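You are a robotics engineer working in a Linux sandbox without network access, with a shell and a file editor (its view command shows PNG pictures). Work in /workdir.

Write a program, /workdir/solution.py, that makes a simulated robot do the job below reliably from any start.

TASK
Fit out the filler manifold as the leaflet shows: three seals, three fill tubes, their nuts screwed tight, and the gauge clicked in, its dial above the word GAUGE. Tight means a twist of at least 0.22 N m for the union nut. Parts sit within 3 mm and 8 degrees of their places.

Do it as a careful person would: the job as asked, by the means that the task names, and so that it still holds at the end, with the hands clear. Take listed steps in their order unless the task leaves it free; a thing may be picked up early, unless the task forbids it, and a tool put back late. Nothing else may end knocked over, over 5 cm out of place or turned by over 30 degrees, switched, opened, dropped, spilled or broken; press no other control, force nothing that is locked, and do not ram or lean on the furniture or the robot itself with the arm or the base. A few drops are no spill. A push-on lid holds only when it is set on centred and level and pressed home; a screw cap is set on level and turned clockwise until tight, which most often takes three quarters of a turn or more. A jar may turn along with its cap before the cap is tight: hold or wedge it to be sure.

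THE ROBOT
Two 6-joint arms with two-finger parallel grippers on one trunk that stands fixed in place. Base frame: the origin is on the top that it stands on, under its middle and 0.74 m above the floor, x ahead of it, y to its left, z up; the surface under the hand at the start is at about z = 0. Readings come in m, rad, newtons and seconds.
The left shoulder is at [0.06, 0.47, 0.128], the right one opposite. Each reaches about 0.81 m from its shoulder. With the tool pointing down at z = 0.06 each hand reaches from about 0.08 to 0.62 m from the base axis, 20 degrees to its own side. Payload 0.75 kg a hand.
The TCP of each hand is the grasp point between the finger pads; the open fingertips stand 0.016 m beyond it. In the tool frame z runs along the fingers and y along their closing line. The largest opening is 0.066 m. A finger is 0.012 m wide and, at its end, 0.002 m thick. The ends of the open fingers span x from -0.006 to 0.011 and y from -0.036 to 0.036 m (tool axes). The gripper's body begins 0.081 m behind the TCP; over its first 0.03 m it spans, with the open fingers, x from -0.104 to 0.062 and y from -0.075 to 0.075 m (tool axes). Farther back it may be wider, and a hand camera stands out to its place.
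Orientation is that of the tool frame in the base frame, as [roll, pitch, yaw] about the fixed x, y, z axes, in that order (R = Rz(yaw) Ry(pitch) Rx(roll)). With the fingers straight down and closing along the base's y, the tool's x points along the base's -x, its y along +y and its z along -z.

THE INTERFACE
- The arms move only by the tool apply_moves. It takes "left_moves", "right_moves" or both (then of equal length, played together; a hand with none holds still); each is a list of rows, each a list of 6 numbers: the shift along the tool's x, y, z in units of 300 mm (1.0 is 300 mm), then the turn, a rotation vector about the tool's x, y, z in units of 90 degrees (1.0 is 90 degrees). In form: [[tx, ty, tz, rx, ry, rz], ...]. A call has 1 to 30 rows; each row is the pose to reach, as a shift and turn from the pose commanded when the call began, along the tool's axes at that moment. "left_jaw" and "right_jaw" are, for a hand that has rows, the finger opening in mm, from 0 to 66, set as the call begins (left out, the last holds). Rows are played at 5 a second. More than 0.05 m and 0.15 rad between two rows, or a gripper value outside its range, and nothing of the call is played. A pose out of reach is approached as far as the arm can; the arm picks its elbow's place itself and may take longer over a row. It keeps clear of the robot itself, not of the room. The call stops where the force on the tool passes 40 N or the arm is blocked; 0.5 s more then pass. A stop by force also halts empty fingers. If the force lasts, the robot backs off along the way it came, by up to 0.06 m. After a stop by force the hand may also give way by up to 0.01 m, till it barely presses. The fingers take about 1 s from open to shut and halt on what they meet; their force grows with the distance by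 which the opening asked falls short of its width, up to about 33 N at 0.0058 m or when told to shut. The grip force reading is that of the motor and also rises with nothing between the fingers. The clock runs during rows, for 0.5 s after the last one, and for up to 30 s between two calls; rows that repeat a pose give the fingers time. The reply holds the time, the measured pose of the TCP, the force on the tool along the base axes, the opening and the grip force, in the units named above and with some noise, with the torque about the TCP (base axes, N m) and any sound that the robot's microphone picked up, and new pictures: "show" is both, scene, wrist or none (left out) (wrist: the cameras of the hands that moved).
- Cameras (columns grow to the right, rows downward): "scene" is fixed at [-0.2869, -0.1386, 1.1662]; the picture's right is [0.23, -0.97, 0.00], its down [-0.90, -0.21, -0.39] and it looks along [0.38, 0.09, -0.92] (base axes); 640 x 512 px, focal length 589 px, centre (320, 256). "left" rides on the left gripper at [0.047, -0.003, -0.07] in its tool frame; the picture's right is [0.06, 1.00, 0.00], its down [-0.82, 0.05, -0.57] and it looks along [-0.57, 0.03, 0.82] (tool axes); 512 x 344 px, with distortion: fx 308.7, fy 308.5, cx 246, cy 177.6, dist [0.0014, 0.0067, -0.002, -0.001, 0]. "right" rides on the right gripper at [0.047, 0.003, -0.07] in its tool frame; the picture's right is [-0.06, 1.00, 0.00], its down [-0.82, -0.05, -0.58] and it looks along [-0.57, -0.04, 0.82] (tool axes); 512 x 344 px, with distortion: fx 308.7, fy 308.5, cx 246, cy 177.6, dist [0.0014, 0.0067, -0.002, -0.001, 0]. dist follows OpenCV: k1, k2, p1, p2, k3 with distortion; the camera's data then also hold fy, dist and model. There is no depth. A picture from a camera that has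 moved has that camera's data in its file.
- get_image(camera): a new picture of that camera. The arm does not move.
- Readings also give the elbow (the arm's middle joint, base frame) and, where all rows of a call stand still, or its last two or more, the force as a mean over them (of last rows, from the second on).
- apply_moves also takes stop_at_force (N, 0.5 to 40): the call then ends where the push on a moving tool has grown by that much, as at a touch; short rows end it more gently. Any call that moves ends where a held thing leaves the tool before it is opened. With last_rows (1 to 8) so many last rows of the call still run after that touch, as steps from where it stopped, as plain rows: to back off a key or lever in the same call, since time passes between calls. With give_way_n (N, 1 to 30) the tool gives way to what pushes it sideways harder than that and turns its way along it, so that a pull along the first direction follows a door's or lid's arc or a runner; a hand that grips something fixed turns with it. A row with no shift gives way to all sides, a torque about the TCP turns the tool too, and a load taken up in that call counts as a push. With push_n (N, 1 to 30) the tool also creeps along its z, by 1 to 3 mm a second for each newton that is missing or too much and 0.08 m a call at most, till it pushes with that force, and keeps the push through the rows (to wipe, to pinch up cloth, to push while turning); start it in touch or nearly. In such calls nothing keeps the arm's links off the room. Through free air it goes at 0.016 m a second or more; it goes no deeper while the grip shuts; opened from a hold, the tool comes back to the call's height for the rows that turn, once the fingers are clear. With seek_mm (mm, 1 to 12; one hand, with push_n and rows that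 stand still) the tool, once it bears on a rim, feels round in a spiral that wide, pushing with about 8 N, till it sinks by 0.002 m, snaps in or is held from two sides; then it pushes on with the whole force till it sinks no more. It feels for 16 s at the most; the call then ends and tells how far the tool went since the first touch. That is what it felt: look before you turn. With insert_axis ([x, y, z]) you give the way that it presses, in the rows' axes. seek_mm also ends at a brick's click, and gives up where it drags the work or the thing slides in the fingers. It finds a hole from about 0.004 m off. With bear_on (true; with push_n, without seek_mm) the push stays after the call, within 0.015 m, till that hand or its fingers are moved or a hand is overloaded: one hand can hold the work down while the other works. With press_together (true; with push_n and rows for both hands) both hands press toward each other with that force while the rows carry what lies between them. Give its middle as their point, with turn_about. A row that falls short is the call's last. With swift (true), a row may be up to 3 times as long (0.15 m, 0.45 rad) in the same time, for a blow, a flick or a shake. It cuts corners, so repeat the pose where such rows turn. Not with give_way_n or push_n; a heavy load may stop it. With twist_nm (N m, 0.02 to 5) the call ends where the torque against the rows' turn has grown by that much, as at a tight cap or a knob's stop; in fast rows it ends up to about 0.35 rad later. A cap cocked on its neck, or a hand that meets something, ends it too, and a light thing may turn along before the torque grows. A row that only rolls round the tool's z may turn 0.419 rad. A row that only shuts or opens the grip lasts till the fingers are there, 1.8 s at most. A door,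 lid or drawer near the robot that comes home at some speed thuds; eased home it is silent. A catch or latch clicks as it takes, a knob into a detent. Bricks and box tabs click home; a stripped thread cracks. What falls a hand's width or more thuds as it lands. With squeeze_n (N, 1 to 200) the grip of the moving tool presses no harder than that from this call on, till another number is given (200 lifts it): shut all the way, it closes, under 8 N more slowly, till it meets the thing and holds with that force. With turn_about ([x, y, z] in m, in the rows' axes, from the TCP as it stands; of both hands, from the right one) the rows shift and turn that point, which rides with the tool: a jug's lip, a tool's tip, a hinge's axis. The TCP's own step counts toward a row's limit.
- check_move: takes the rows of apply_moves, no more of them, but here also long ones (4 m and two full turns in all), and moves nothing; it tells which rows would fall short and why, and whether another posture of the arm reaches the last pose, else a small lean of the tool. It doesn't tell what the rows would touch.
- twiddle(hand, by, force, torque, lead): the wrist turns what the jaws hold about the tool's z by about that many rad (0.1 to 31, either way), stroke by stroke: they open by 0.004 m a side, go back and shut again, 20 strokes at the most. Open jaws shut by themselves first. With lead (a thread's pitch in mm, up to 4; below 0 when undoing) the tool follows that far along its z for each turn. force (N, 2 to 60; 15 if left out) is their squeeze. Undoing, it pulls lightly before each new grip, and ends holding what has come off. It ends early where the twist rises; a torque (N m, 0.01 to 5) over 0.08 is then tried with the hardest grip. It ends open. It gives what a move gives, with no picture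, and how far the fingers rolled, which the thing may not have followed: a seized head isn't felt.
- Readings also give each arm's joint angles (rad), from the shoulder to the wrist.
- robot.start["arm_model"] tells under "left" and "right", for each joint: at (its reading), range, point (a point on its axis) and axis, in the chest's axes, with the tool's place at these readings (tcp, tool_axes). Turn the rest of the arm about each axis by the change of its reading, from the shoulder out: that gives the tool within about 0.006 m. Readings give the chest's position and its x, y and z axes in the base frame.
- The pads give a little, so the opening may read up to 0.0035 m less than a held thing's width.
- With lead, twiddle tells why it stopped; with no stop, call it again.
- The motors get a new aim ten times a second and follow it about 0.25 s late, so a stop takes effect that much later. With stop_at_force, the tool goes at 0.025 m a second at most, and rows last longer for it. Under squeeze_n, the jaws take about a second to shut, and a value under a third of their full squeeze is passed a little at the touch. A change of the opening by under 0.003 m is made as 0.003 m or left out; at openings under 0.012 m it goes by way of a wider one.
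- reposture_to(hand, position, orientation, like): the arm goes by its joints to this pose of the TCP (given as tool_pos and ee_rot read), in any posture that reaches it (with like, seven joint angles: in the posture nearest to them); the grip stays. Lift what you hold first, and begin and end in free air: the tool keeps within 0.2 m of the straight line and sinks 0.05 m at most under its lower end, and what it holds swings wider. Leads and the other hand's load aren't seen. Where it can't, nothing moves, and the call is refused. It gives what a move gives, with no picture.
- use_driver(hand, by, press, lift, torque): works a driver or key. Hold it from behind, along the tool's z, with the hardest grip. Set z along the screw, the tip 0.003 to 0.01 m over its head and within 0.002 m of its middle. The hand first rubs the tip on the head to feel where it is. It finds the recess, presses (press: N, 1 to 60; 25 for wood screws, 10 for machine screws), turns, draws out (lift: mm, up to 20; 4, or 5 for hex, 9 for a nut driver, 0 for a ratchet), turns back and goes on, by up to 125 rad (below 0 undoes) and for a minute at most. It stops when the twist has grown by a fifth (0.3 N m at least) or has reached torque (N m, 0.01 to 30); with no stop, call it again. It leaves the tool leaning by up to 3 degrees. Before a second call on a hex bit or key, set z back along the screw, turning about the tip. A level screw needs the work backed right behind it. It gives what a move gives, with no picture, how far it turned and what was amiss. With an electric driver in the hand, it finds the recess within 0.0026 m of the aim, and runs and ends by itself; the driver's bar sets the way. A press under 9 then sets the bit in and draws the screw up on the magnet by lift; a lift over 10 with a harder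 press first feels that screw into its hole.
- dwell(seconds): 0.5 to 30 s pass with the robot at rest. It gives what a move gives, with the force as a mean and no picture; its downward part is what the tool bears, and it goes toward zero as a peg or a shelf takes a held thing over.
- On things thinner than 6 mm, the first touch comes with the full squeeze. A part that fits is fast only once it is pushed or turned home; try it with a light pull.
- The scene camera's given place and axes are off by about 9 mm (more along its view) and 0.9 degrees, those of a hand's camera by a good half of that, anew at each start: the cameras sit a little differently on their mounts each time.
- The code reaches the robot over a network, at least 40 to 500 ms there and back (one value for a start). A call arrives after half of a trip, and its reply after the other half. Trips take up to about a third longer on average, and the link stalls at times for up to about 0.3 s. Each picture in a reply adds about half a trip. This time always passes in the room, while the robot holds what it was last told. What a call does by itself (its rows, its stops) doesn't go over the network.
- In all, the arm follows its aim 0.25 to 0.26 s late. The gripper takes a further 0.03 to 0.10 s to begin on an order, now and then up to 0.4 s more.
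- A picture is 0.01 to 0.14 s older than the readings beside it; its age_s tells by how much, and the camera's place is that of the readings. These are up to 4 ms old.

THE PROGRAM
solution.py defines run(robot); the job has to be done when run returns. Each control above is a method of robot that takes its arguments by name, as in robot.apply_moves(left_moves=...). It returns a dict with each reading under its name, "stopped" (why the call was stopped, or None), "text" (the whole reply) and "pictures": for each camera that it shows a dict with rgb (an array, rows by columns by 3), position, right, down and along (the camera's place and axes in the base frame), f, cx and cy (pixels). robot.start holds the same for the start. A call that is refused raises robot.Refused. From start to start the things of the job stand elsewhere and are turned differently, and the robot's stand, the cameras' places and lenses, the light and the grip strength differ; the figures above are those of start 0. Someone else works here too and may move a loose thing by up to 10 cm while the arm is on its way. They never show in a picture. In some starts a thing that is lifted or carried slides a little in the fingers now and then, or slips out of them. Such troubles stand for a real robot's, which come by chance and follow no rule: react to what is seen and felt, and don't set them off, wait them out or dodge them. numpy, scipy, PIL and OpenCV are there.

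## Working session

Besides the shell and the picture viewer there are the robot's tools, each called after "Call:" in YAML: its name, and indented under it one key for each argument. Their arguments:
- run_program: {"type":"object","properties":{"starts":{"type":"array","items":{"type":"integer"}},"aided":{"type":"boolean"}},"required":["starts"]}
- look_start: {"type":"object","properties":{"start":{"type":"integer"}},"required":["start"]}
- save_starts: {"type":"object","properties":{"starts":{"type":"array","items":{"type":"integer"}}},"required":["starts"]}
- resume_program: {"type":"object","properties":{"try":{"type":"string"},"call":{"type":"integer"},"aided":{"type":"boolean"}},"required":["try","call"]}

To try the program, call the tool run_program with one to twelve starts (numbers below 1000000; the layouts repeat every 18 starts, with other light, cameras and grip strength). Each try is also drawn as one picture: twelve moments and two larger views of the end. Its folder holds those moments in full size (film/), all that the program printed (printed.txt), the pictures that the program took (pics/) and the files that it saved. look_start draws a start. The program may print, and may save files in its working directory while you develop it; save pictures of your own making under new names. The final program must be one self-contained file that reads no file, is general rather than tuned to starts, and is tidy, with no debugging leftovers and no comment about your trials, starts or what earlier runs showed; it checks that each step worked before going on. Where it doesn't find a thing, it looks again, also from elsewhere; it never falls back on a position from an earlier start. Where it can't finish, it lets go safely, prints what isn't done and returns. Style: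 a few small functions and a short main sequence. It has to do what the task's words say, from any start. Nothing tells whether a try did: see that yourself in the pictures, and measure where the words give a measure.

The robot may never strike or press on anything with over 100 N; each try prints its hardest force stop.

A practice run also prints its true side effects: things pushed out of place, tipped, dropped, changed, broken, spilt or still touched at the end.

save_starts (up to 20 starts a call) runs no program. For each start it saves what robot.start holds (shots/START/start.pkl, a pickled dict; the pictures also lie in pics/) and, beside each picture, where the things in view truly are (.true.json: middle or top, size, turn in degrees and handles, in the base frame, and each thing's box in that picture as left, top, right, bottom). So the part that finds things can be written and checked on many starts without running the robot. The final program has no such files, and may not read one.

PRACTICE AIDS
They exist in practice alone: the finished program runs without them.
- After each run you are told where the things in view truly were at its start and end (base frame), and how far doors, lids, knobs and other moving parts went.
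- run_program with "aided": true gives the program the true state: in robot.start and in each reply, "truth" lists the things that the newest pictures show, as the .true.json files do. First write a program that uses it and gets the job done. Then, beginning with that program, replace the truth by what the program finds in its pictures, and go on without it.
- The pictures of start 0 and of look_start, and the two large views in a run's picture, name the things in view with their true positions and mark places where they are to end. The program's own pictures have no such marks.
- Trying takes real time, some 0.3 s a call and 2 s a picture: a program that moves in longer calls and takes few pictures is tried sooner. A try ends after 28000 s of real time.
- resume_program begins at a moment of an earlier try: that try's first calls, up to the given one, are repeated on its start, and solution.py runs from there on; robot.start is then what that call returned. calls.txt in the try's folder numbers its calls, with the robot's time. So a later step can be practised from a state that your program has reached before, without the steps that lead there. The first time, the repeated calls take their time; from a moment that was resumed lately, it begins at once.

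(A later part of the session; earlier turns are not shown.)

```bash
cd /workdir; cat src/c_vision.py src/d_models.py
```

```text
# ---------------------------------------------------------------- pictures and models

# Channels in which edges are sought (ANY: a step of any colour, either way), and kinds of surface for a model's marks.
RED, GREY, BLUISH, YELLOWISH, BACKDROP, ANY = range(6)
TABLE, LIGHT, DARK, BLUE, BRASS, PALE, PLAIN = range(7)

FINGER_OUTLINE = MM * np.array([(15.3, 17.8, -20), (8.7, 0, 15.9), (-1.5, -0.15, 15.3), (-14.6, 3.55, -20.15)])
SCATTER = np.pad(RANDOM.normal(size=(2500, 6)), ((1, 0), (0, 1)))


def camera_pose(picture):
    axes = Rotation.from_matrix(np.array([picture['right'], picture['down'], picture['along']]).T)
    return pose(picture['position'], axes.as_matrix())


def finger_outlines(eye, width):
    """The part of a hand picture that each finger hides, as corners in the camera's frame."""
    c, a, b, d = FINGER_OUTLINE + Y * width / 2
    outline = np.array([b, a, c, c + 0.2 * Y, 2 * d - b + 0.2 * Y, 2 * d - b])
    return [apply(inv(eye), outline * [1, side, 1]) for side in (1, -1)]


def ramp(value, low, high):
    return np.clip((value - low) / (high - low), 0, 1)


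def sample(image, pixels):
    shape, flat = pixels.shape[:-1], pixels.reshape(-1, 2).astype(np.float32)
    padded = np.pad(flat, ((0, -len(flat) % 256 + 256), (0, 0))).reshape(-1, 256, 2)
    values = cv2.remap(image, padded, None, cv2.INTER_LINEAR, borderMode=cv2.BORDER_CONSTANT)
    return values.reshape((-1,) + image.shape[2:])[:len(flat)].reshape(shape + image.shape[2:])


class View:
    """A picture with its camera's pose; what the fingers hide is masked."""

    def __init__(self, picture, camera, hidden=()):
        self.picture, self.camera, self.hidden = picture, camera, list(hidden)
        free = np.pad(np.ones(np.array(picture['rgb'].shape[:2]) - 4, np.uint8), 2)
        for outline in hidden:
            corners = outline[:, :2] / outline[:, 2:] * picture['f'] + [picture['cx'], picture['cy']]
            cv2.fillPoly(free, [np.int32(corners.clip(-30000, 30000))], 0)
        self.free = cv2.erode(free, np.ones((5, 5)))

    @functools.lru_cache(8)
    def layers(self):
        """The channels in which edges are sought, and how likely each kind of surface is."""
        r, g, b = np.moveaxis(cv2.GaussianBlur(self.picture['rgb'].astype(np.float32), (0, 0), 0.6), -1, 0)
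        grey, teal = (r + g + b) / 3, (g + b) / 2 - r
        blue = ramp((b - g) / (grey + 12), 0.15, 0.28) * ramp((b - g) / np.maximum(b - r, 5), 0.33, 0.48)
        brass, tint = ramp((r - b) / (grey + 12), 0.3, 0.55), teal / (grey + 12) * (1 - blue)
        bench = (tint > 0.15) & (grey > 40)
        typical, level = (np.median(tint[bench]), np.percentile(grey[bench], 60)) if bench.sum() > 2000 else (0.33, 75)
        table, shade = ramp(tint, 0.35 * float(typical), 0.75 * float(typical)), grey / float(level)
        plain = 1 - np.maximum.reduce([table, blue, brass])
        dark = np.maximum(plain * ramp(shade, 1.25, 0.95), ramp(shade, 0.65, 0.45))
        return ([r, grey, b - g, r - b, np.maximum(2 * teal, grey - 0.8 * float(level)), np.dstack([r, g, b])],
                [table * ramp(shade, 0.35, 0.55), plain * ramp(shade, 1.15, 1.5), dark, blue, brass, plain * ramp(shade, 0.8, 1.15),
                 np.maximum(plain, dark)])

    def without(self, solids):
        """The same view with known solids masked too."""
        outlines = []
        for frame, size in solids:
            corners = grid(*[np.linspace(-1, 1, 7)] * 3) * (size[:3] + [size[3], size[3], 0])
            corners = apply(inv(self.camera) @ frame, corners)
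            corners = corners[corners[:, 2] > 0.02]
            if len(corners):
                outlines.append(corners[cv2.convexHull(np.float32(corners[:, :2] / corners[:, 2:]), returnPoints=False)[:, 0]])
        return View(self.picture, self.camera, self.hidden + outlines)

    def pixels(self, points):
        local = (points - self.camera[:3, 3]) @ self.camera[:3, :3]
        x, y = np.moveaxis(np.clip(local[..., :2] / np.maximum(local[..., 2:], 1e-4), -2, 2), -1, 0)
        k1, k2, p1, p2, k3 = self.picture.get('dist', np.zeros(5))
        r2 = x * x + y * y
        gain = 1 + r2 * (k1 + r2 * (k2 + r2 * k3))
        u, v = x * gain + 2 * p1 * x * y + p2 * (r2 + 2 * x * x), y * gain + p1 * (r2 + 2 * y * y) + 2 * p2 * x * y
        f = self.picture['f']
        return np.stack([f * u + self.picture['cx'], self.picture.get('fy', f) * v + self.picture['cy']], -1)

    def eye_in(self, T):
        return (inv(T) @ self.camera)[:3, 3]

    def shows(self, points):
        return sample(self.free, self.pixels(points)) > 0

    def agreement(self, marks, T):
        """For each pose and mark: whether the picture shows that kind of surface there; hidden is 0.4."""
        pixels = self.pixels(apply(T, marks[:, :3]))
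        value = np.zeros(pixels.shape[:-1], np.float32)
        for kind in np.unique(marks[:, 3]).astype(int):
            value[..., marks[:, 3] == kind] = sample(self.layers()[1][kind], pixels[..., marks[:, 3] == kind, :])
        return np.where(sample(self.free, pixels) > 0, value, 0.4)

    def edge_pixels(self, edges, T):
        points = apply(T, edges[:, :3])
        pixels = self.pixels(points)
        along = self.pixels(points + 1e-4 * edges[:, 3:6] @ T[:3, :3].T) - pixels
        along /= norm(along)[:, None] + 1e-12
        return pixels, np.c_[along[:, 1], -along[:, 0]]

    def seek_edges(self, edges, T, reach):
        """For each edge point: the nearest strong step across it, its normal, and whether it is in view and found."""
        pixels, normals = self.edge_pixels(edges, T)
        steps = np.arange(-reach - 1, reach + 1.01, 0.5)
        slope = np.zeros((len(edges), len(steps) - 2), np.float32)
        for channel in np.unique(edges[:, 6]).astype(int):
            rows = edges[:, 6] == channel
            across, along = pixels[rows, None] + steps[:, None] * normals[rows, None], normals[rows, None, ::-1] * [1, -1]
            profile = sum(sample(self.layers()[0][channel], across + k * along) for k in (-1, 0, 1)) / 3
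            rise = profile[:, 2:] - profile[:, :-2]
            slope[rows] = np.abs(rise).max(-1) if channel == ANY else rise
        steps = steps[1:-1]
        peaks = np.where((slope[:, 1:-1] >= slope[:, 2:]) & (slope[:, 1:-1] > slope[:, :-2]), slope[:, 1:-1], 0)
        i, k = np.arange(len(edges)), np.argmax(peaks * np.exp(-0.5 * (steps[1:-1] / reach) ** 2), axis=1)
        a, b, c = slope[i, k], slope[i, k + 1], slope[i, k + 2]
        offset = steps[k + 1] + np.clip(0.25 * (a - c) / np.minimum(a - 2 * b + c, -1e-3), -0.5, 0.5)
        found = pixels + offset[:, None] * normals
        shown = sample(self.free, pixels) > 0
        return found, normals, shown, shown & (peaks[i, k] > 4) & (sample(self.free, found) > 0)


def line_edge(a, b, channel, count):
    """Edge points (place, direction, channel) from a to b in mm; the channel is higher on their left."""
    a, b = np.array(a) * MM, np.array(b) * MM
    share = (np.arange(count)[:, None] + 0.7) / (count + 0.4)
    return np.c_[a + share * (b - a), np.tile((b - a) / norm(b - a), (count, 1)), np.full(count, channel)]


def outline_edge(corners, channel, counts):
    ends = zip(corners, np.roll(corners, -1, 0), itertools.cycle(counts))
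    return np.vstack([line_edge(a, b, channel, count) for a, b, count in ends])


def level_outline(xs, ys, z, channel, counts):
    return outline_edge([(xs[0], ys[0], z), (xs[1], ys[0], z), (xs[1], ys[1], z), (xs[0], ys[1], z)], channel, counts)


def circle(centre, radius, count):
    angle = (np.arange(count) + 0.5) * 2 * np.pi / count
    return (np.array(centre) + radius * np.c_[np.cos(angle), np.sin(angle), 0 * angle]) * MM


def ring_edge(centre, radius, channel, count, hole=False):
    along = np.cross(Z, circle((0, 0, 0), 1 / MM, count))
    return np.c_[circle(centre, radius, count), -along if hole else along, np.full(count, channel)]


def silhouette(points, eye, channel, count, dark=False):
    """Edge points round the outline that a convex body shows to the eye."""
    facing = Rotation.align_vectors([Z], [points.mean(0) - eye])[0].apply(points - eye)
    hull = cv2.convexHull(np.float32(facing[:, :2] / facing[:, 2:]), clockwise=not dark, returnPoints=False)[:, 0]
    sides = points[np.roll(hull, -1)] - points[hull]
    lengths = norm(facing[np.roll(hull, -1), :2] - facing[hull, :2])
    spots = np.interp((np.arange(count) + 0.5) / count * lengths.sum(), np.r_[0, np.cumsum(lengths)], np.arange(len(hull) + 1))
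    side = spots.astype(int)
    return np.c_[points[hull[side]] + (spots - side)[:, None] * sides[side], sides[side] / norm(sides[side])[:, None], np.full(count, channel)]


def lathe(*rings):
    """Points on a round body from (radius, height) pairs in mm."""
    return np.vstack([circle((0, 0, z), radius, 48) for radius, z in rings])


def near_side(edges, eye):
    return edges[((eye - edges[:, :3]) * edges[:, :3])[:, :2].sum(1) > 0]


def marks(kind, points):
    points = np.reshape(points, (-1, 3))
    return np.c_[points, np.full(len(points), kind)]


def fit_edges(sights, T, spread, reaches=(6, 4, 2.5), pivot=np.eye(4), wide=False):
    """Refines a pose on (view, edge model) pairs; spread is how unsure its six parts are, at a pivot on the model.

    With wide, it begins from the best of many trial poses. A seventh unknown takes up how far bright things bloom.
    Returns the pose, the share of the edge points in view that it explains, and its covariance.
    """
    def moved(x):
        return T @ pivot @ from_twist(x[..., :6] * spread) @ inv(pivot)

    def residuals(x):
        return np.concatenate([((view.pixels(apply(moved(x), edges[:, :3])) - found) * normals).sum(-1)
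                               + 0.3 * x[..., 6:] * (edges[:, 6] != ANY) for view, edges, found, normals in matches], -1)

    x, spread = np.zeros(7), np.array(spread, float)
    for scale in (1.5, 0.4) if wide else ():
        trials = x + scale * SCATTER
        support = sum(edge_support(view, model(view.eye_in(moved(x))), moved(x), moved(trials)) for view, model in sights)
        x = trials[np.argmax(support * (1 - 0.008 * norm(trials) ** 2))]
    for reach in reaches:
        matches, in_view, now = [], 0, moved(x)
        for view, model in sights:
            edges = model(view.eye_in(now))
            found, normals, shown, good = view.seek_edges(edges, now, reach)
            matches.append((view, edges[good], found[good], normals[good]))
            in_view += shown.sum()
        for _ in range(4):
            trials = residuals(x + 1e-3 * np.eye(8, 7, -1))
            error, slopes = trials[0], (trials[1:] - trials[0]) / 1e-3
            weights = 1 / (error ** 2 + (reach / 5) ** 2)
            information = (slopes * weights) @ slopes.T + np.eye(7)
            x = x - np.linalg.solve(information, (slopes * weights) @ error + x)
    share = np.sum(np.abs(residuals(x)) < 0.9) / max(in_view, 12)
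    return moved(x), share, inv(information)[:6, :6] * np.outer(spread, spread)


def edge_support(view, edges, T, trials):
    """How much edge the picture shows along the model's edges at each trial pose near T."""
    normals, total = view.edge_pixels(edges, T)[1], 0
    for channel in np.unique(edges[:, 6]).astype(int):
        image = np.log(np.maximum(view.layers()[0][RED if channel == ANY else channel], 0) + 20)
        image = cv2.GaussianBlur(image, (0, 0), 2)
        slopes = np.dstack([cv2.Sobel(image, -1, 1, 0), cv2.Sobel(image, -1, 0, 1)]) * view.free[..., None] / 8
        rows = edges[:, 6] == channel
        steps = (sample(slopes, view.pixels(apply(trials, edges[rows, :3]))) * normals[rows]).sum(-1)
        total += np.clip(np.abs(steps) if channel == ANY else steps, 0, 0.04).sum(-1)
    return total


def search(view, model, least, count):
    """Distinct poses on the bench at which a model's marks agree with the picture, best first; its first marks weed out most."""
    anchor = apply(model.rest, model.marks[:1, :3])[0]
    spots = grid(np.arange(-0.25, 0.7, model.step), np.arange(-0.75, 0.7, model.step), [anchor[2]])
    spots = spots[sample(view.layers()[1][int(model.marks[0, 3])] * view.free, view.pixels(spots)) > 0.6]
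    turns = flat_pose(0, 0, np.array(model.yaws, float)) @ pose(-anchor) @ model.rest
    poses = (pose(spots[::len(spots) * len(turns) // 600000 + 1])[:, None] @ turns).reshape(-1, 4, 4)
    for used, keep in ((5, 8000), (12, 2000), (len(model.marks), 2000)):
        scores = view.agreement(model.marks[:used], poses).mean(-1)
        best = np.argsort(-scores)[:keep]
        poses, scores = poses[best], scores[best]
    poses, found = poses[scores > least], []
    while len(poses) and len(found) < count:
        found.append(poses[0])
        poses = poses[norm(poses[:, :3, 3] - poses[0, :3, 3]) > 0.02]
    return found


# ---------------------------------------------------------------- the station and its parts

# Marks and edges are what pictures show of a thing. Step and yaws are how it is sought, and spread is how unsure that
# leaves it, in the base's axes. Rest is its pose as it lies at the origin.
Model = collections.namedtuple('Model', 'name marks edges solids step yaws spread rest',
                               defaults=[(4 * MM, 4 * MM, 1.2 * MM, 1e-4, 1e-4, 1e-4), np.eye(4)])
FULL_TURN = np.arange(-180, 180, 5) * DEG
HALF_TURN = np.arange(-90, 90, 3) * DEG

PORTS = MM * np.array([(0, 75, 150), (0, 0, 150), (0, -75, 150)])
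SOCKET = MM * np.array([0, -145, 160])

MANIFOLD_SOLIDS = [
    box((-50, 50), (-189.6, 149.6), (0, 7.4)), box((-25, 25), (-175, 135), (105.7, 137.5)),
    rod((0, -160, 0), (0, -160, 110), 10), rod((0, 120, 0), (0, 120, 110), 10),
    rod((0, 135, 123), (0, 152, 123), 13), rod((0, 152, 123), (0, 158, 123), 26), rod((0, -145, 137), (0, -145, 160), 10.8),
    *[rod((0, y, 137), (0, y, 150), 15) for y in (75, 0, -75)]]
MANIFOLD_MARKS = np.vstack([
    marks(BRASS, MM * np.array([0, -152, 160])), marks(LIGHT, MM * grid([0], [38, -110, -38, 110], [137.5])),
    marks(DARK, PORTS - 0.003 * Z), marks(BRASS, circle((0, -145, 160), 7.5, 4)),
    marks(LIGHT, MM * grid([-17, 17], [-165, -110, -38, 38, 110], [137.5]))])
MANIFOLD_EDGES = np.vstack([
    level_outline((-25.1, 25.1), (-175, 135), 137.5, RED, (8, 40)),
    level_outline((-49.9, 49.9), (-189.6, 149.6), 7.4, RED, (10, 30)),
    ring_edge((0, -145, 160.1), 10.8, YELLOWISH, 24)])
MANIFOLD_HOLES = np.vstack([ring_edge((0, -145, 159.2), 4.8, YELLOWISH, 12, hole=True),
                            *[ring_edge((0, y, 147.3), 6.8, GREY, 12, hole=True) for y in (75, 0, -75)]])
MANIFOLD_FRONT = np.vstack([
    line_edge((-25.1, -175, 105.7), (-25.1, 135, 105.7), RED, 30),
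    *[outline_edge([(-25.1, y + w, 115.3), (-25.1, y - w, 115.3), (-25.1, y - w, 126.8), (-25.1, y + w, 126.8)], RED, (4, 2))
      for y, w in ((75, 20.1), (0, 20.1), (-75, 20.1), (-145, 18.1))]])

WALL = box((390, 900), (-1500, 1500), (0, 1200))
# The bench top, and the room round the robot's mast and feet that it keeps its hands out of.
ROBOT_SOLIDS = [
    box((-2000, 2000), (-2000, 2000), (-100, 0)), rod((0, 0, 0), (0, 0, 55), 53), rod((0, 0, 0), (-8, 0, 100), 40),
    rod((0, 0, 60), (-200, 0, 610), 40),
    *[solid for y in (470, -470) for solid in (rod((60, y, 0), (60, y, 26), 128), rod((60, y, 0), (60, y, 92), 120),
                                               rod((60, y, 0), (60, y, 170), 70), box((-160, 60), (y - 85, y + 85), (0, 90)))]]


def manifold_edges(eye):
    front = MANIFOLD_FRONT if (-0.025 - eye[0]) > 0.25 * norm(eye - PORTS[1]) else MANIFOLD_FRONT[:0]
    edges = np.vstack([MANIFOLD_EDGES, front])
    near_lip = (edges[:, 6] == YELLOWISH) & (((edges[:, :3] - SOCKET) * (eye - SOCKET))[:, :2].sum(1) > 0)
    return np.vstack([edges[in_sight(eye, edges[:, :3], MANIFOLD_SOLIDS) & ~near_lip], MANIFOLD_HOLES])


MANIFOLD = Model('manifold', MANIFOLD_MARKS, manifold_edges, MANIFOLD_SOLIDS, 0.004, np.arange(-180, 180, 3) * DEG)


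def finger_edges(width):
    sides = []
    for side in (1, -1):
        corners = (FINGER_OUTLINE + Y * width / 2)[::-side] * [1, side, 1] / MM
        sides += [line_edge(a, b, BACKDROP, count) for a, b, count in zip(corners, corners[1:], (14, 5, 14))]
    return np.vstack(sides)


def visible(edges, solids):
    return lambda eye: edges[in_sight(eye, edges[:, :3], solids)]


RACK_SOLIDS = [box((-110, 110), (-35, 35), (0, 4.6)), box((-88, 88), (-18, 18), (0, 50.3))]
RACK_HOLES = MM * grid([-65, 0, 65], [0], [5.5])
RACK = Model('tube rack', np.vstack([
    marks(LIGHT, MM * grid([32, -32], [0], [50])), marks(LIGHT, MM * grid([-80, 80], [-10, 10], [50])),
    marks(LIGHT, MM * grid([-75, 0, 75], [-29, 29], [4])), marks(LIGHT, MM * grid([-103, 103], [0], [4])),
    marks(TABLE, MM * grid([-90, -30, 30, 90], [-47, 47], [0])), marks(TABLE, MM * grid([-121, 121], [-20, 20], [0]))]),
    visible(np.vstack([level_outline((-110.2, 110.2), (-35.2, 35.2), 4.6, RED, (20, 8)),
                       level_outline((-88, 88), (-18, 18), 50.3, RED, (20, 6))]), RACK_SOLIDS), RACK_SOLIDS, 0.005, HALF_TURN)

STAND_SOLIDS = [box((-35, 35), (-35, 35), (0, 5)), rod((0, 0, 0), (0, 0, 30.5), 16)]
STAND = Model('gauge stand', np.vstack([
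    marks(DARK, MM * np.array([0, 0, 29])), marks(LIGHT, circle((0, 0, 30), 11, 6)),
    marks(PALE, level_outline((-30, 30), (-30, 30), 5, RED, [4])[:, :3]), marks(TABLE, circle((0, 0, 0), 50, 8))]),
    visible(np.vstack([level_outline((-34.5, 34.5), (-34.5, 34.5), 4.7, RED, [8]), ring_edge((0, 0, 30.6), 5.3, GREY, 8, hole=True)]),
            STAND_SOLIDS), STAND_SOLIDS, 0.002, HALF_TURN[:30:2])

# The leaflet's frame is on its lower edge; it leans back toward +x.
LEAFLET_FACE = pose(axes=rot(29 * DEG * Y))
LEAFLET = Model('leaflet', np.vstack([
    marks(LIGHT, MM * np.array([6, 0, 10])), marks(TABLE, MM * grid([-14], [0, 70, -70], [0])),
    marks(LIGHT, MM * grid([6], [70, -70, 140, -140, 200, -200], [10])), marks(TABLE, MM * grid([-14], [140, -140, 200, -200], [0])),
    marks(LIGHT, apply(LEAFLET_FACE, MM * grid([0], [-200, -100, 0, 100, 200], [60, 140]))),
    marks(TABLE, MM * grid([0, 15], [-228, 228], [0]))]),
    lambda eye: outline_edge([(14, 210, 25), (0, 210, 0), (0, -210, 0), (14, -210, 25)], RED, (4, 30, 4, 0)),
    [box((0, 195), (-215, 215), (0, 6)), *placed(LEAFLET_FACE, [box((-2, 30), (-215, 215), (0, 305))]),
     box((100, 195), (-215, 215), (0, 170))], 0.008, HALF_TURN[12:-12])


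def seal_edges(eye):
    outline = silhouette(lathe((11.4, 0.6), (12.2, 1.8), (12.2, 9.5), (11.6, 10)), eye, BLUISH, 40)
    return np.vstack([outline, near_side(ring_edge((0, 0, 10), 6.8, BLUISH, 20, hole=True), eye)])


def seal_top_edges(eye):
    """Without the foot, which a port mirrors."""
    edges = seal_edges(eye)
    return edges[edges[:, 2] > 5 * MM]


SEAL = Model('seal', np.vstack([marks(BLUE, circle((0, 0, 10), 9.5, 8)), marks(BLUE, circle((0, 0, 5), 9.5, 4))]),
             seal_edges, [rod((0, 0, 0), (0, 0, 10), 12)], 0.002, [0])

NUT = Model('nut', np.vstack([marks(PALE, circle((0, 0, 24), 13, 4)), marks(DARK, circle((0, 0, 24), 2, 3)),
                              marks(PALE, circle((0, 0, 24), 16, 6)), marks(TABLE, circle((0, 0, 12), 36, 8))]),
            lambda eye: np.vstack([ring_edge((0, 0, 24), 19.4, RED, 32), near_side(ring_edge((0, 0, 24), 7, RED, 20, hole=True), eye)]),
            [rod((0, 0, 0), (0, 0, 24), 20)], 0.002, [0])

# A tube's frame is at its lower end.
TUBE_SOLIDS = [rod((0, 0, 0), (0, 0, 165), 6), rod((0, 0, 136), (0, 0, 139), 12)]
TUBE_TOP = np.vstack([ring_edge((0, 0, 165), 3.95, GREY, 16, hole=True), ring_edge((0, 0, 165), 5.15, GREY, 20)])


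def tube_edges(eye):
    """The flat ring at the top; it is the surest thing to see of a standing tube."""
    return TUBE_TOP


def whole_tube_edges(eye):
    side = 6.2 * np.cross(Z, eye) / np.hypot(*eye[:2])
    low = np.vstack([near_side(ring_edge((0, 0, 0.5), 5.9, ANY, 32), eye),
                     *[line_edge(way * side + 3 * Z, way * side + 70 * Z, ANY, 12) for way in (1, -1)]])
    hidden = distance(eye + (low[:, :3] - eye) * ((eye[2] - 0.1375) / (eye[2] - low[:, 2:3])), TUBE_SOLIDS[1:]) < 0.7 * MM
    return np.vstack([TUBE_TOP, low[~hidden]])


TUBE = Model('tube', None, tube_edges, TUBE_SOLIDS, 0.003, None, (3 * MM, 3 * MM, 0.4 * MM, 1e-4, 1e-4, 1e-4))

# The gauge's frame is under the middle of its case as it lies on its dial, with the stem toward +x.
ALONG_STEM = pose(12 * MM * Z, rot(Y * np.pi / 2))
GAUGE_SOLIDS = [rod((0, 0, 0), (0, 0, 24), 25), rod((24, 0, 12), (39, 0, 12), 8.5), rod((39, 0, 12), (54, 0, 12), 4)]
GAUGE_BODIES = [(lathe((24.6, -0.8), (24.9, -0.5), (24.9, 5.1), (24.6, 23), (23.6, 24)), BACKDROP, 48),
                (apply(ALONG_STEM, np.vstack([circle((0, 0, z), 9.8, 6) for z in (23, 39.7)])[:, [1, 0, 2]]), YELLOWISH, 30),
                (apply(ALONG_STEM, lathe((3.9, 39), (3.9, 52.2), (2.5, 54.2))), YELLOWISH, 24)]


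def gauge_edges(eye):
    """The outlines of case, hexagon, plug and dial, and the line between the dark case and its bright bezel."""
    bezel = near_side(ring_edge((0, 0, 5.1), 24.7, GREY, 48, hole=True), eye)
    found = [bezel[in_sight(eye, bezel[:, :3], GAUGE_SOLIDS) & (np.hypot(*eye[:2]) > abs(eye[2]))]]
    if eye[2] < -0.25 * norm(eye):
        found += [ring_edge((0, 0, -0.8), 21.6, GREY, 36, hole=True), ring_edge((0, 0, -0.8), 2.2, GREY, 8)]
    for i, (points, channel, count) in enumerate(GAUGE_BODIES):
        edges = silhouette(points, eye, channel, count, dark=i == 0)
        behind = edges[:, :3] + 0.012 * (edges[:, :3] - eye) / norm(edges[:, :3] - eye)[:, None]
        edges[(edges[:, 2] < 5.5 * MM) & (i == 0), 6] = ANY
        found.append(edges[in_sight(eye, behind, GAUGE_SOLIDS[:i] + GAUGE_SOLIDS[i + 1:])])
    return np.vstack(found)


GAUGE = Model('gauge', np.vstack([
    marks(BRASS, MM * np.array([(44, 0, 13), (36, 0, 16)])), marks(PLAIN, circle((0, 0, 24), 19, 8)),
    marks(BRASS, MM * np.array([(33, 5, 16), (33, -5, 16), (41, 0, 13), (47, 0, 13), (51, 0, 12)])),
    marks(TABLE, MM * np.array([(48, 14, 12), (48, -14, 12), (-42, 0, 12)]))]),
    gauge_edges, GAUGE_SOLIDS, 0.002, FULL_TURN, (4 * MM, 4 * MM, 2 * MM, 0.05, 0.05, 0.12))


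def lying(model, axes, height, yaws, edges, *groups):
    """A model as it lies in another way: turned, with its middle at a height in mm, and with marks round that middle."""
    rest = pose(height * MM * Z, axes) @ inv(model.solids[0][0])
    found = np.vstack(groups)
    return model._replace(marks=np.c_[apply(inv(rest), found[:, :3]), found[:, 3]], edges=edges, yaws=yaws, rest=rest,
                          spread=(4 * MM, 4 * MM, 1.2 * MM, 0.01, 0.01, 0.08 if len(yaws) > 1 else 1e-4))


def nut_mouth_edges(eye):
    return np.vstack([ring_edge((0, 0, 0), 19.6, RED, 32, hole=True), ring_edge((0, 0, 0), 16.2, GREY, 32)])


def nut_side_edges(eye):
    outline = silhouette(lathe((19.2, 0), (20, 2), (20, 19), (19.4, 24)), eye, RED, 40)
    slant = (eye[2] - 0.012) / norm(eye)
    end = ring_edge((0, 0, 24), 7, ANY, 20) if slant > 0 else ring_edge((0, 0, 0), 16.2, ANY, 20)
    return np.vstack([outline, end]) if abs(slant) > 0.3 else outline


def seal_side_edges(eye):
    return silhouette(lathe((11.6, 0), (12.2, 0.6), (12.2, 9.5), (11.6, 10)), eye, BLUISH, 40)


def tube_side_edges(eye):
    pieces = [(lathe((5, 0), (6, 5), (6, 136)), 44), (lathe((12, 136), (12, 139)), 36), (lathe((6, 139), (6, 164), (5.2, 165)), 20)]
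    edges = np.vstack([silhouette(points, eye, ANY, count) for points, count in pieces])
    behind = edges[:, :3] + 0.03 * (edges[:, :3] - eye) / norm(edges[:, :3] - eye)[:, None]
    return edges[in_sight(eye, behind, [(frame, size - [0, 0, 0, 0.7 * MM]) for frame, size in TUBE_SOLIDS])]


# The ways in which each kind of part may lie on the bench; one that has fallen may have come to rest in any of them.
LIES = {
    'seal': [SEAL, lying(SEAL, rot(90 * DEG * Y), 12, HALF_TURN[::4], seal_side_edges,
                         marks(BLUE, MM * grid([0, 3, -3], [0], [23])), marks(BLUE, MM * grid([3, -3], [9, -9], [16])))],
    'nut': [NUT, lying(NUT, rot(np.pi * Y), 12, [0], nut_mouth_edges, marks(PALE, circle((0, 0, 24), 18, 3)),
                       marks(TABLE, circle((0, 0, 12), 36, 7)), marks(PALE, circle((0, 0, 24), 18, 8)), marks(PLAIN, circle((0, 0, 22), 8, 4))),
            lying(NUT, rot(90 * DEG * Y), 20, HALF_TURN[::3], nut_side_edges, marks(PALE, MM * grid([0, 8, -8], [0], [34])),
                  marks(TABLE, MM * grid([0], [28, -28], [20])), marks(TABLE, MM * grid([27, -27], [0], [20])),
                  marks(PALE, MM * grid([0, 8, -8], [11, -11], [34])))],
    'tube': [lying(TUBE, rot(87.4 * DEG * Y), 9.6, FULL_TURN, tube_side_edges,
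                         marks(PALE, MM * np.array([(55, 0, 14), (0, 0, 12), (-65, 0, 9)])), marks(TABLE, MM * grid([0], [15, -15], [10])),
                         marks(PALE, MM * np.array([(75, 0, 15), (30, 0, 13), (-30, 0, 11), (55, 9, 14), (55, -9, 14)])),
                         marks(TABLE, MM * grid([-60, 30, 75], [16, -16], [10])), marks(TABLE, MM * grid([-93, 93], [0], [10])))],
    'gauge': [GAUGE, lying(GAUGE, rot(np.pi * X), 12, FULL_TURN, gauge_edges, GAUGE.marks[:2], marks(LIGHT, circle((0, 0, 23), 15, 8)), GAUGE.marks[10:]),
              *[lying(GAUGE, rot(23 * DEG * Y) @ rot(way * 90 * DEG * X), 25, FULL_TURN, gauge_edges,
                      marks(BRASS, MM * np.array([(41, 0, 9), (31, 0, 16), (47, 0, 6), (30, 5, 14), (30, -5, 14)])),
                      marks(PLAIN, MM * grid([-17, 0, 15], [-7, 7], [36])), marks(TABLE, MM * grid([-10, 45], [-24, 24], [12])))
                for way in (1, -1)]]}


def lie_of(model, T):
    """The model that suits the way in which a part is turned."""
    return min([model, *LIES[model.name]], key=lambda lie: abs(lie.rest[2, 2] - T[2, 2]))


def middle(model, T):
    return (T @ model.solids[0][0])[..., :3, 3]


def fit_part(views, model, T, spread, reaches=(6, 4, 2.5), wide=True):
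    """Like fit_edges, with the spread in the base's axes about the part's middle."""
    return fit_edges([(view, model.edges) for view in views], T, spread, reaches, inv(T) @ pose(middle(model, T)), wide)[:2]


class Part:
    """A part that lies loose (seat None), or stands in a seat; how a doubtful one lies has yet to be examined."""

    def __init__(self, model, T, seat=None, doubtful=False):
        self.model, self.pose, self.seat, self.doubtful = model, T, seat, doubtful
        self.fitted, self.turned = False, 0

    def solids(self):
        return placed(self.pose, self.model.solids)

    def middle(self):
        return middle(self.model, self.pose)
```

```bash
cd /workdir; cat src/e_calib.py src/f_survey.py
```

```text
# ---------------------------------------------------------------- calibration

class Station:
    """What is known of the bench: the two arms, where the fixtures stand and where the parts lie."""

    def __init__(self, robot):
        self.left, self.right = self.arms = Arm(robot, 'left'), Arm(robot, 'right')
        self.manifold = glimpse_manifold(robot.start['pictures']['scene'])
        self.rack = self.stand = self.lost = None
        self.busy, self.mishaps = self.left, []
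        self.fixtures = [box((-2000, 2000), (-2000, 2000), (0, 245)), box((480, 900), (-2000, 2000), (0, 2000))]
        self.parts = []

    def other(self, arm):
        return self.left if arm is self.right else self.right

    def solids(self, arm, but=None, other_arm=True):
        parts = [solid for part in self.parts if part is not but for solid in part.solids()]
        return ROBOT_SOLIDS + self.fixtures + parts + (self.other(arm).solids() if other_arm else [])

    def go(self, arm, q, **options):
        arm.travel(q, self.solids(arm), **options)

    def look(self, arm, q, **options):
        self.go(arm, q, rest=2, show='wrist', **options)
        return arm.view()

    def park(self, arm):
        rest = arm.joints(pose((0.27, 0.47 * arm.side, 0.34), tool_axes(np.pi, -0.1)))
        if norm(arm.q - rest) > 0.3:
            self.go(arm, rest)

    def take_turn(self, arm):
        """Puts the other arm out of the way."""
        self.busy = arm
        self.park(self.other(arm))


def viewpoints(arm, solids, targets, ranges, yaws, pitches, margin=0.025):
    """Reachable, free joint readings at which the hand camera has a target just beyond the fingertips."""
    choice = grid(np.arange(len(targets)), ranges, yaws, pitches)
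    axes = tool_axes(choice[:, 2], choice[:, 3])
    sight = np.array([0, 0, 0.035]) - arm.eye[:3, 3]
    spot = arm.eye[:3, 3] + choice[:, 1:2] * sight / norm(sight)
    q = arm.joints(pose(np.array(targets)[choice[:, 0].astype(int)] - np.einsum('nij,nj->ni', axes, spot), axes))
    q = q[arm.slack(q) > 0.04]
    return q[arm.clearance(q, solids) > margin]


def calibrate_eye(arm):
    """Finds where the hand camera sits relative to the fingers, from their outlines at several openings."""
    sights = []
    for opening in (0.044, 0.022, OPEN):
        arm.hold(6, jaw=opening, show='wrist')
        edges = finger_edges(arm.width)
        sights.append((View(arm.reply['pictures'][arm.name], arm.eye), lambda eye, edges=edges: edges))
    shifts = MM * grid(np.arange(-18, 19, 1.2), np.arange(-14, 15, 1.2), np.arange(-18, 19, 2.4))
    support = sum(edge_support(view, model(None), pose(), pose(shifts)) for view, model in sights)
    fingers, share, _ = fit_edges(sights, pose(shifts[np.argmax(support)]), [0.01] * 3 + [0.005] * 3, (6, 4, 2.5))
    note('eye', arm.name, share, to_twist(fingers) / MM)
    if share > 0.5:
        arm.eye = inv(fingers) @ arm.eye
    return share > 0.5


def solve_errors(station):
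    """Fits both arms' errors and the manifold's place to all sightings of it."""
    count = len(ERROR_SPREAD)

    def residuals(x):
        parts = [x[3:]]
        for arm, errors in zip(station.arms, x[3:].reshape(2, count) * ERROR_SPREAD):
            if arm.sightings:
                q, seen, weight = map(np.array, zip(*arm.sightings))
                twist = to_twist(inv(true_pose(q, arm.side, errors) @ arm.eye @ seen) @ flat_pose(*x[:3]))
                parts.append(np.einsum('nij,nj->ni', weight, twist).ravel())
        return np.concatenate(parts)

    x = np.r_[to_twist(station.manifold)[[0, 1, 5]], *[arm.errors / ERROR_SPREAD for arm in station.arms]]
    result = least_squares(residuals, x, loss='soft_l1', f_scale=3, x_scale='jac', max_nfev=25)
    station.manifold = flat_pose(*result.x[:3])
    station.left.errors, station.right.errors = result.x[3:].reshape(2, count) * ERROR_SPREAD
    note('solve', result.x[:3], 'rms', np.sqrt(np.mean(result.fun[2 * count:] ** 2)), abs(result.fun[2 * count:]).max())


def match_manifold(view, guess, span):
    """Fits the manifold to a picture in which it may lie up to span radians off its guess."""
    edges = manifold_edges(view.eye_in(guess))
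    steps = np.arange(-span, span + 1e-6, 0.009)
    turns = view.camera @ pose(axes=rot(grid(steps, steps, steps[::2]))) @ inv(view.camera)
    start = turns[np.argmax(edge_support(view, edges[::3], guess, turns @ guess))] @ guess
    spread = [0.03] * 3 + [0.1] * 3
    T = fit_edges([(view, manifold_edges)], start, spread, (12, 8, 5))[0]
    across = edges[np.abs(edges[:, 4]) < 0.9]
    slides = T @ pose(np.outer(np.arange(-0.05, 0.05, MM), Y))
    T, share, covariance = fit_edges([(view, manifold_edges)], slides[np.argmax(edge_support(view, across, T, slides))], spread, (6, 4, 2.5))
    return T, min(share, 0.1 + fit_edges([(view, lambda eye: across)], T, [1e-6] * 6, [2.5])[1]), covariance


def glimpse_manifold(picture):
    """Roughly where the scene camera shows the manifold, or None if too much of it is hidden."""
    view = View(picture, camera_pose(picture))
    fits = [match_manifold(view, guess, 0.009) for guess in search(view, MANIFOLD, 0.5, 6)]
    T, share, _ = max(fits, key=lambda fit: fit[1], default=(None, 0, None))
    return flat_pose(*to_twist(T)[[0, 1, 5]]) if share > 0.75 else None


def sight_manifold(station, arm, view):
    """Adds what this picture shows of the manifold to the calibration; says whether it showed it."""
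    fits = []
    if station.manifold is not None:
        fits.append(match_manifold(view, station.manifold, 0.12 if len(arm.sightings) < 4 else 0.036))
    if not arm.sightings:
        guesses = search(view, MANIFOLD, 0.6, 2)
        fits += [match_manifold(view, guess, 0.045) for guess in guesses]
    T, share, covariance = max(fits, key=lambda fit: fit[1], default=(None, 0, None))
    note('sight', arm.name, len(fits), share, None if T is None else to_twist(T) / MM)
    if share < 0.68 or np.sum(view.shows(apply(T, MANIFOLD_EDGES[:, :3]))) < 50:
        return False
    covariance = 4 * covariance + np.diag([0.25 * MM] * 3 + [0.06 * DEG] * 3) ** 2
    arm.sightings.append((arm.q, inv(view.camera) @ T, np.linalg.cholesky(inv(covariance)).T))
    arm.pictures.append(view.picture)
    if station.manifold is None:
        station.manifold = flat_pose(*to_twist(T)[[0, 1, 5]])
    solve_errors(station)
    return True


def find_manifold(station, arm):
    """Looks along the bench from above until the hand camera is calibrated and has seen the manifold."""
    eye_known = False
    for x, y, yaw in ((0, 0.04, 60), (-0.09, 0.04, 70), (0, -0.06, 80), (0.08, 0.08, 50), (-0.02, 0.13, 40), (0.04, -0.12, 70)):
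        middle = (np.array([0.17, 0.02, 0]) if station.manifold is None else station.manifold[:3, 3]) + (x, y * arm.side - 0.07, 0.14)
        options = viewpoints(arm, station.solids(arm), [middle], (0.33, 0.3), -arm.side * DEG * (yaw + np.array([0, 15, -15, 30, -30])), DEG * np.array([45, 35, 55]))
        if len(options):
            station.look(arm, options[0])
            eye_known = eye_known or calibrate_eye(arm)
            if eye_known and sight_manifold(station, arm, arm.view()):
                return
    raise Trouble(f'the {arm.name} hand camera did not find the manifold')


def error_slopes(arm, q):
    """How the tool's pose at q, in steps of what can be seen, changes with each of the arm's errors."""
    base = inv(arm.tool(q))
    slopes = [to_twist(base @ true_pose(q, arm.side, arm.errors + step)) / 0.01 for step in 0.01 * np.diag(ERROR_SPREAD)]
    return np.stack(slopes, -1) / np.repeat([0.3 * MM, 0.12 * DEG], 3)[:, None]


def calibrate(station, arm, wanted=11):
    """Views the manifold from the postures about which the arm's calibration is least sure."""
    station.take_turn(arm)
    find_manifold(station, arm)
    tried = [arm.q]
    while len(arm.sightings) < wanted and len(tried) < 2 * wanted:
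        floor = 235 if len(arm.sightings) < 4 else 180
        station.fixtures = placed(station.manifold, [box((-900, 900), (-900, 900), (0, floor)), box((170, 900), (-900, 900), (0, 270)), WALL])
        targets = apply(station.manifold, MM * grid([0], [-110, -40, 40], [137]))
        q = viewpoints(arm, station.solids(arm), targets, (0.17, 0.22, 0.3), np.arange(0, 360, 25) * DEG, np.array([-10, 5, 20, 40, 60]) * DEG)
        known = error_slopes(arm, np.array(tried)).reshape(-1, len(ERROR_SPREAD))
        slopes = error_slopes(arm, q)
        doubt = np.einsum('nij,jk,nik->n', slopes, inv(known.T @ known + np.eye(len(ERROR_SPREAD))), slopes)
        pull = 1.5 if len(arm.sightings) < 3 else 0.12
        best = q[np.argmax(np.log(doubt) - pull * norm(q - arm.q))]
        tried.append(best)
        with contextlib.suppress(Trouble):
            sight_manifold(station, arm, station.look(arm, best))
    if len(arm.sightings) < wanted - 3:
        raise Trouble(f'the {arm.name} arm could not be calibrated')


# ---------------------------------------------------------------- finding things

NEEDED = ((SEAL, 3), (TUBE, 3), (NUT, 3), (GAUGE, 1))


def find_fixture(model, views, known):
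    """The pose of a fixture that agrees best with all the pictures together, or None."""
    views = [view.without(known) for view in views]
    guesses = np.array([T for view in views for T in search(view, model, 0.62, 12)])
    if not len(guesses):
        return None
    scores, fits = np.array([view.agreement(model.marks, guesses).mean(-1) for view in views]), []
    votes = (np.maximum(scores - 0.5, 0) ** 4).sum(0)
    for _ in range(min(6, len(guesses))):
        best = np.argmax(votes)
        votes[norm(guesses[:, :3, 3] - guesses[best, :3, 3]) < 0.012] *= 0.1
        good = [(views[i], model.edges) for i in np.argsort(-scores[:, best])[:6] if scores[i, best] > 0.55]
        T, share, covariance = fit_edges(good, guesses[best], [0.012, 0.012, MM, 1e-4, 1e-4, 0.04], (8, 4, 2.5), wide=True)
        score = max(view.agreement(model.marks, T).mean() for view, _ in good)
        note('fixture', model.name, len(good), share, score, to_twist(T) / MM, np.sqrt(np.diag(covariance))[:2] / MM)
        if share > 0.7 and score > 0.6 and covariance[0, 0] + covariance[1, 1] < (3 * MM) ** 2:
            fits.append((share * score, T))
    return max(fits, key=lambda fit: fit[0])[1] if fits else None


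def find_parts(model, view, fixtures, least):
    """Poses of the parts that this picture shows lying on the bench as the model does."""
    found, spread = [], np.array(model.spread) * [1, 1, 0.5, 0.1, 0.1, 1]
    for guess in search(view, model, 0.68, 6):
        if in_sight(view.camera[:3, 3], apply(guess, model.marks[2:4, :3]), fixtures).all():
            T, share = fit_part([view], model, guess, spread, (5, 3, 2.5), wide=len(model.yaws) > 1)
            if share > least and view.agreement(model.marks, T).mean() > 0.68:
                found.append(T)
    return found


def missing(station):
    return [model for model, needed in NEEDED if sum(part.model is model for part in station.parts) < needed]


def note_parts(station, view):
    """Adds the loose parts that a picture shows and that are not known yet; after a loss they may lie in any way."""
    view = view.without([solid for part in station.parts if part.seat for solid in part.solids()])
    fallen = [(model, lie) for model in missing(station) for lie in LIES[model.name] if station.lost is not None]
    for model, lie in fallen or [(model, model) for model in (SEAL, NUT, GAUGE)]:
        for T in find_parts(lie, view, station.fixtures, 0.5 if fallen else 0.6):
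            if distance(middle(model, T), [solid for part in station.parts for solid in part.solids()]) > 0.008:
                station.parts.append(Part(model, T, doubtful=bool(fallen)))


def views_round(station, place, count=3):
    """Close views of a place from sides as different as can be reached."""
    choices = [(arm, viewpoints(arm, station.solids(arm, other_arm=False), [place], (0.19, 0.25), FULL_TURN[::4], DEG * np.array([-10, 10, 30, 50]), 0.015))
               for arm in station.arms]
    arm, q = max(choices, key=lambda choice: len(choice[1]))
    eyes = (arm.tool(q) @ arm.eye)[:, :3, 3]
    clear = in_sight(place + 0.01 * Z, eyes, station.fixtures + ROBOT_SOLIDS[1:2])
    q, sides = q[clear], (eyes[clear] - place) / norm(eyes[clear] - place)[:, None]
    worth, views = -np.abs(sides[:, 2] - 0.8), []
    station.take_turn(arm)
    for _ in range(min(count, len(q))):
        best = np.argmax(worth)
        worth -= np.exp(-(norm(sides - sides[best]) / 0.6) ** 2)
        views.append(station.look(arm, q[best], jaw=OPEN))
    return views


def best_lie(model, views, place):
    """The pose near a place that explains the views best, level or leaning, and how well it does."""
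    fits = [(0, None)]
    for lie in LIES[model.name]:
        guesses = [T for view in views for T in search(view, lie, 0.5, 4) if norm(middle(model, T) - place) < 0.03]
        guesses.sort(key=lambda T: -sum(view.agreement(lie.marks, T).mean() for view in views))
        turned = [pose(middle(model, T) * [2, 2, 0]) @ flat_pose(0, 0, np.pi) @ T for T in guesses[:1] if len(lie.yaws) > 1]
        for guess, lean in itertools.product(guesses[:2] + turned, (0.01, 0.2)):
            T = fit_part(views, lie, guess, [4 * MM, 4 * MM, MM + 0.02 * lean, lean, lean, 2 * lie.spread[5]], (8, 5, 3))[0]
            shares = [fit_part([view], lie, T, [0.7 * MM] * 3 + [0.005] * 3, (3, 2.5), wide=False)[1] for view in views]
            agreed = np.mean([view.agreement(lie.marks, T).mean() for view in views])
            fits.append((0.75 * np.mean(shares) + 0.25 * agreed - 0.1 * lean, T))
            note('  lie', lie.rest[2, :3].round(1), lean, np.round(shares, 2), agreed, middle(model, T) / MM, T[:3, 2])
    return max(fits, key=lambda fit: fit[0])


def examine(station, part):
    """Tells from several sides how a part lies; one that is not there is forgotten."""
    score, T = best_lie(part.model, views_round(station, part.middle()), part.middle())
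    note('examined', part.model.name, score, None if T is None else (middle(part.model, T) / MM, T[:3, 2]), true_of(part))
    station.parts.remove(part)
    if score > 0.58 and distance(middle(part.model, T), [solid for other in station.parts for solid in other.solids()]) > 0:
        station.parts.append(Part(part.model, T))


def sweep(station, views, near=None, count=16):
    """Yields new views of the bench, each of what has been seen least so far."""
    cells = apply(station.manifold, grid(np.arange(-0.27, 0.33, 0.025), np.arange(-0.55, 0.5, 0.025), [0.01]))
    hiding = placed(station.manifold, MANIFOLD_SOLIDS) + ROBOT_SOLIDS[1:]
    cells = cells[distance(cells, hiding) > 0.005]
    worth = np.ones(len(cells)) if near is None else 0.03 + np.exp(-(norm((cells - near)[:, :2]) / 0.12) ** 2)

    def seen(view):
        close = view.shows(cells) & (norm(cells - view.camera[:3, 3]) < 0.52)
        close[close] = in_sight(view.camera[:3, 3], cells[close], hiding)
        return close

    for _ in range(count):
        for view in views:
            worth[seen(view)] *= 0.3
        choices = []
        for arm in station.arms:
            targets = cells[RANDOM.choice(len(cells), 14, p=worth / worth.sum())]
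            options = viewpoints(arm, station.solids(arm, other_arm=False), targets, (0.33, 0.42), FULL_TURN[::6], np.array([0, 25, 45]) * DEG)
            for q in RANDOM.permutation(options)[:40]:
                gain = worth @ seen(View(arm.pictures[0], arm.tool(q) @ arm.eye, finger_outlines(arm.eye, OPEN)))
                choices.append((gain / (1 + 0.12 * norm(q - arm.q)) * (1 if arm is station.busy else 0.75), arm, q))
        _, arm, q = max(choices, key=lambda choice: choice[0])
        station.take_turn(arm)
        views = [station.look(arm, q, jaw=OPEN)]
        yield views[0]


def find_fixtures(station, views):
    """Finds the leaflet, the rack and the stand, and from then on plans round them."""
    found, known = {}, placed(station.manifold, MANIFOLD_SOLIDS + [WALL])
    for view in sweep(station, list(views)):
        views.append(view)
        for model in (LEAFLET, RACK, STAND):
            if model.name not in found and search(view.without(known), model, 0.64, 1):
                T = find_fixture(model, views[-14:], known)
                if T is not None:
                    found[model.name], known = T, known + placed(T, model.solids)
        note('survey', list(found))
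        if len(found) == 3:
            station.fixtures, station.rack, station.stand = known, found[RACK.name], found[STAND.name]
            return
    raise Trouble('the leaflet, the tube rack or the gauge stand was not found')


def find_loose_parts(station, views=(), count=16):
    """Searches the bench until all loose parts are known, first where one was last lost."""
    for view in views:
        note_parts(station, view)
    more = sweep(station, views, station.lost, count)
    while True:
        for part in [part for part in station.parts if part.doubtful]:
            examine(station, part)
        if not missing(station) or (view := next(more, None)) is None:
            return
        note_parts(station, view)
        note('parts', [part.model.name for part in station.parts])


def survey(station):
    views = [View(picture, arm.tool(q) @ arm.eye, finger_outlines(arm.eye, OPEN))
             for arm in station.arms for picture, (q, _, _) in zip(arm.pictures, arm.sightings)]
    find_fixtures(station, views)
    station.parts = [Part(TUBE, T, Seat(T @ SPINS, 0.045, 0.065, (RACK.edges, station.rack))) for T in station.rack @ pose(RACK_HOLES)]
    find_loose_parts(station, views)
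```

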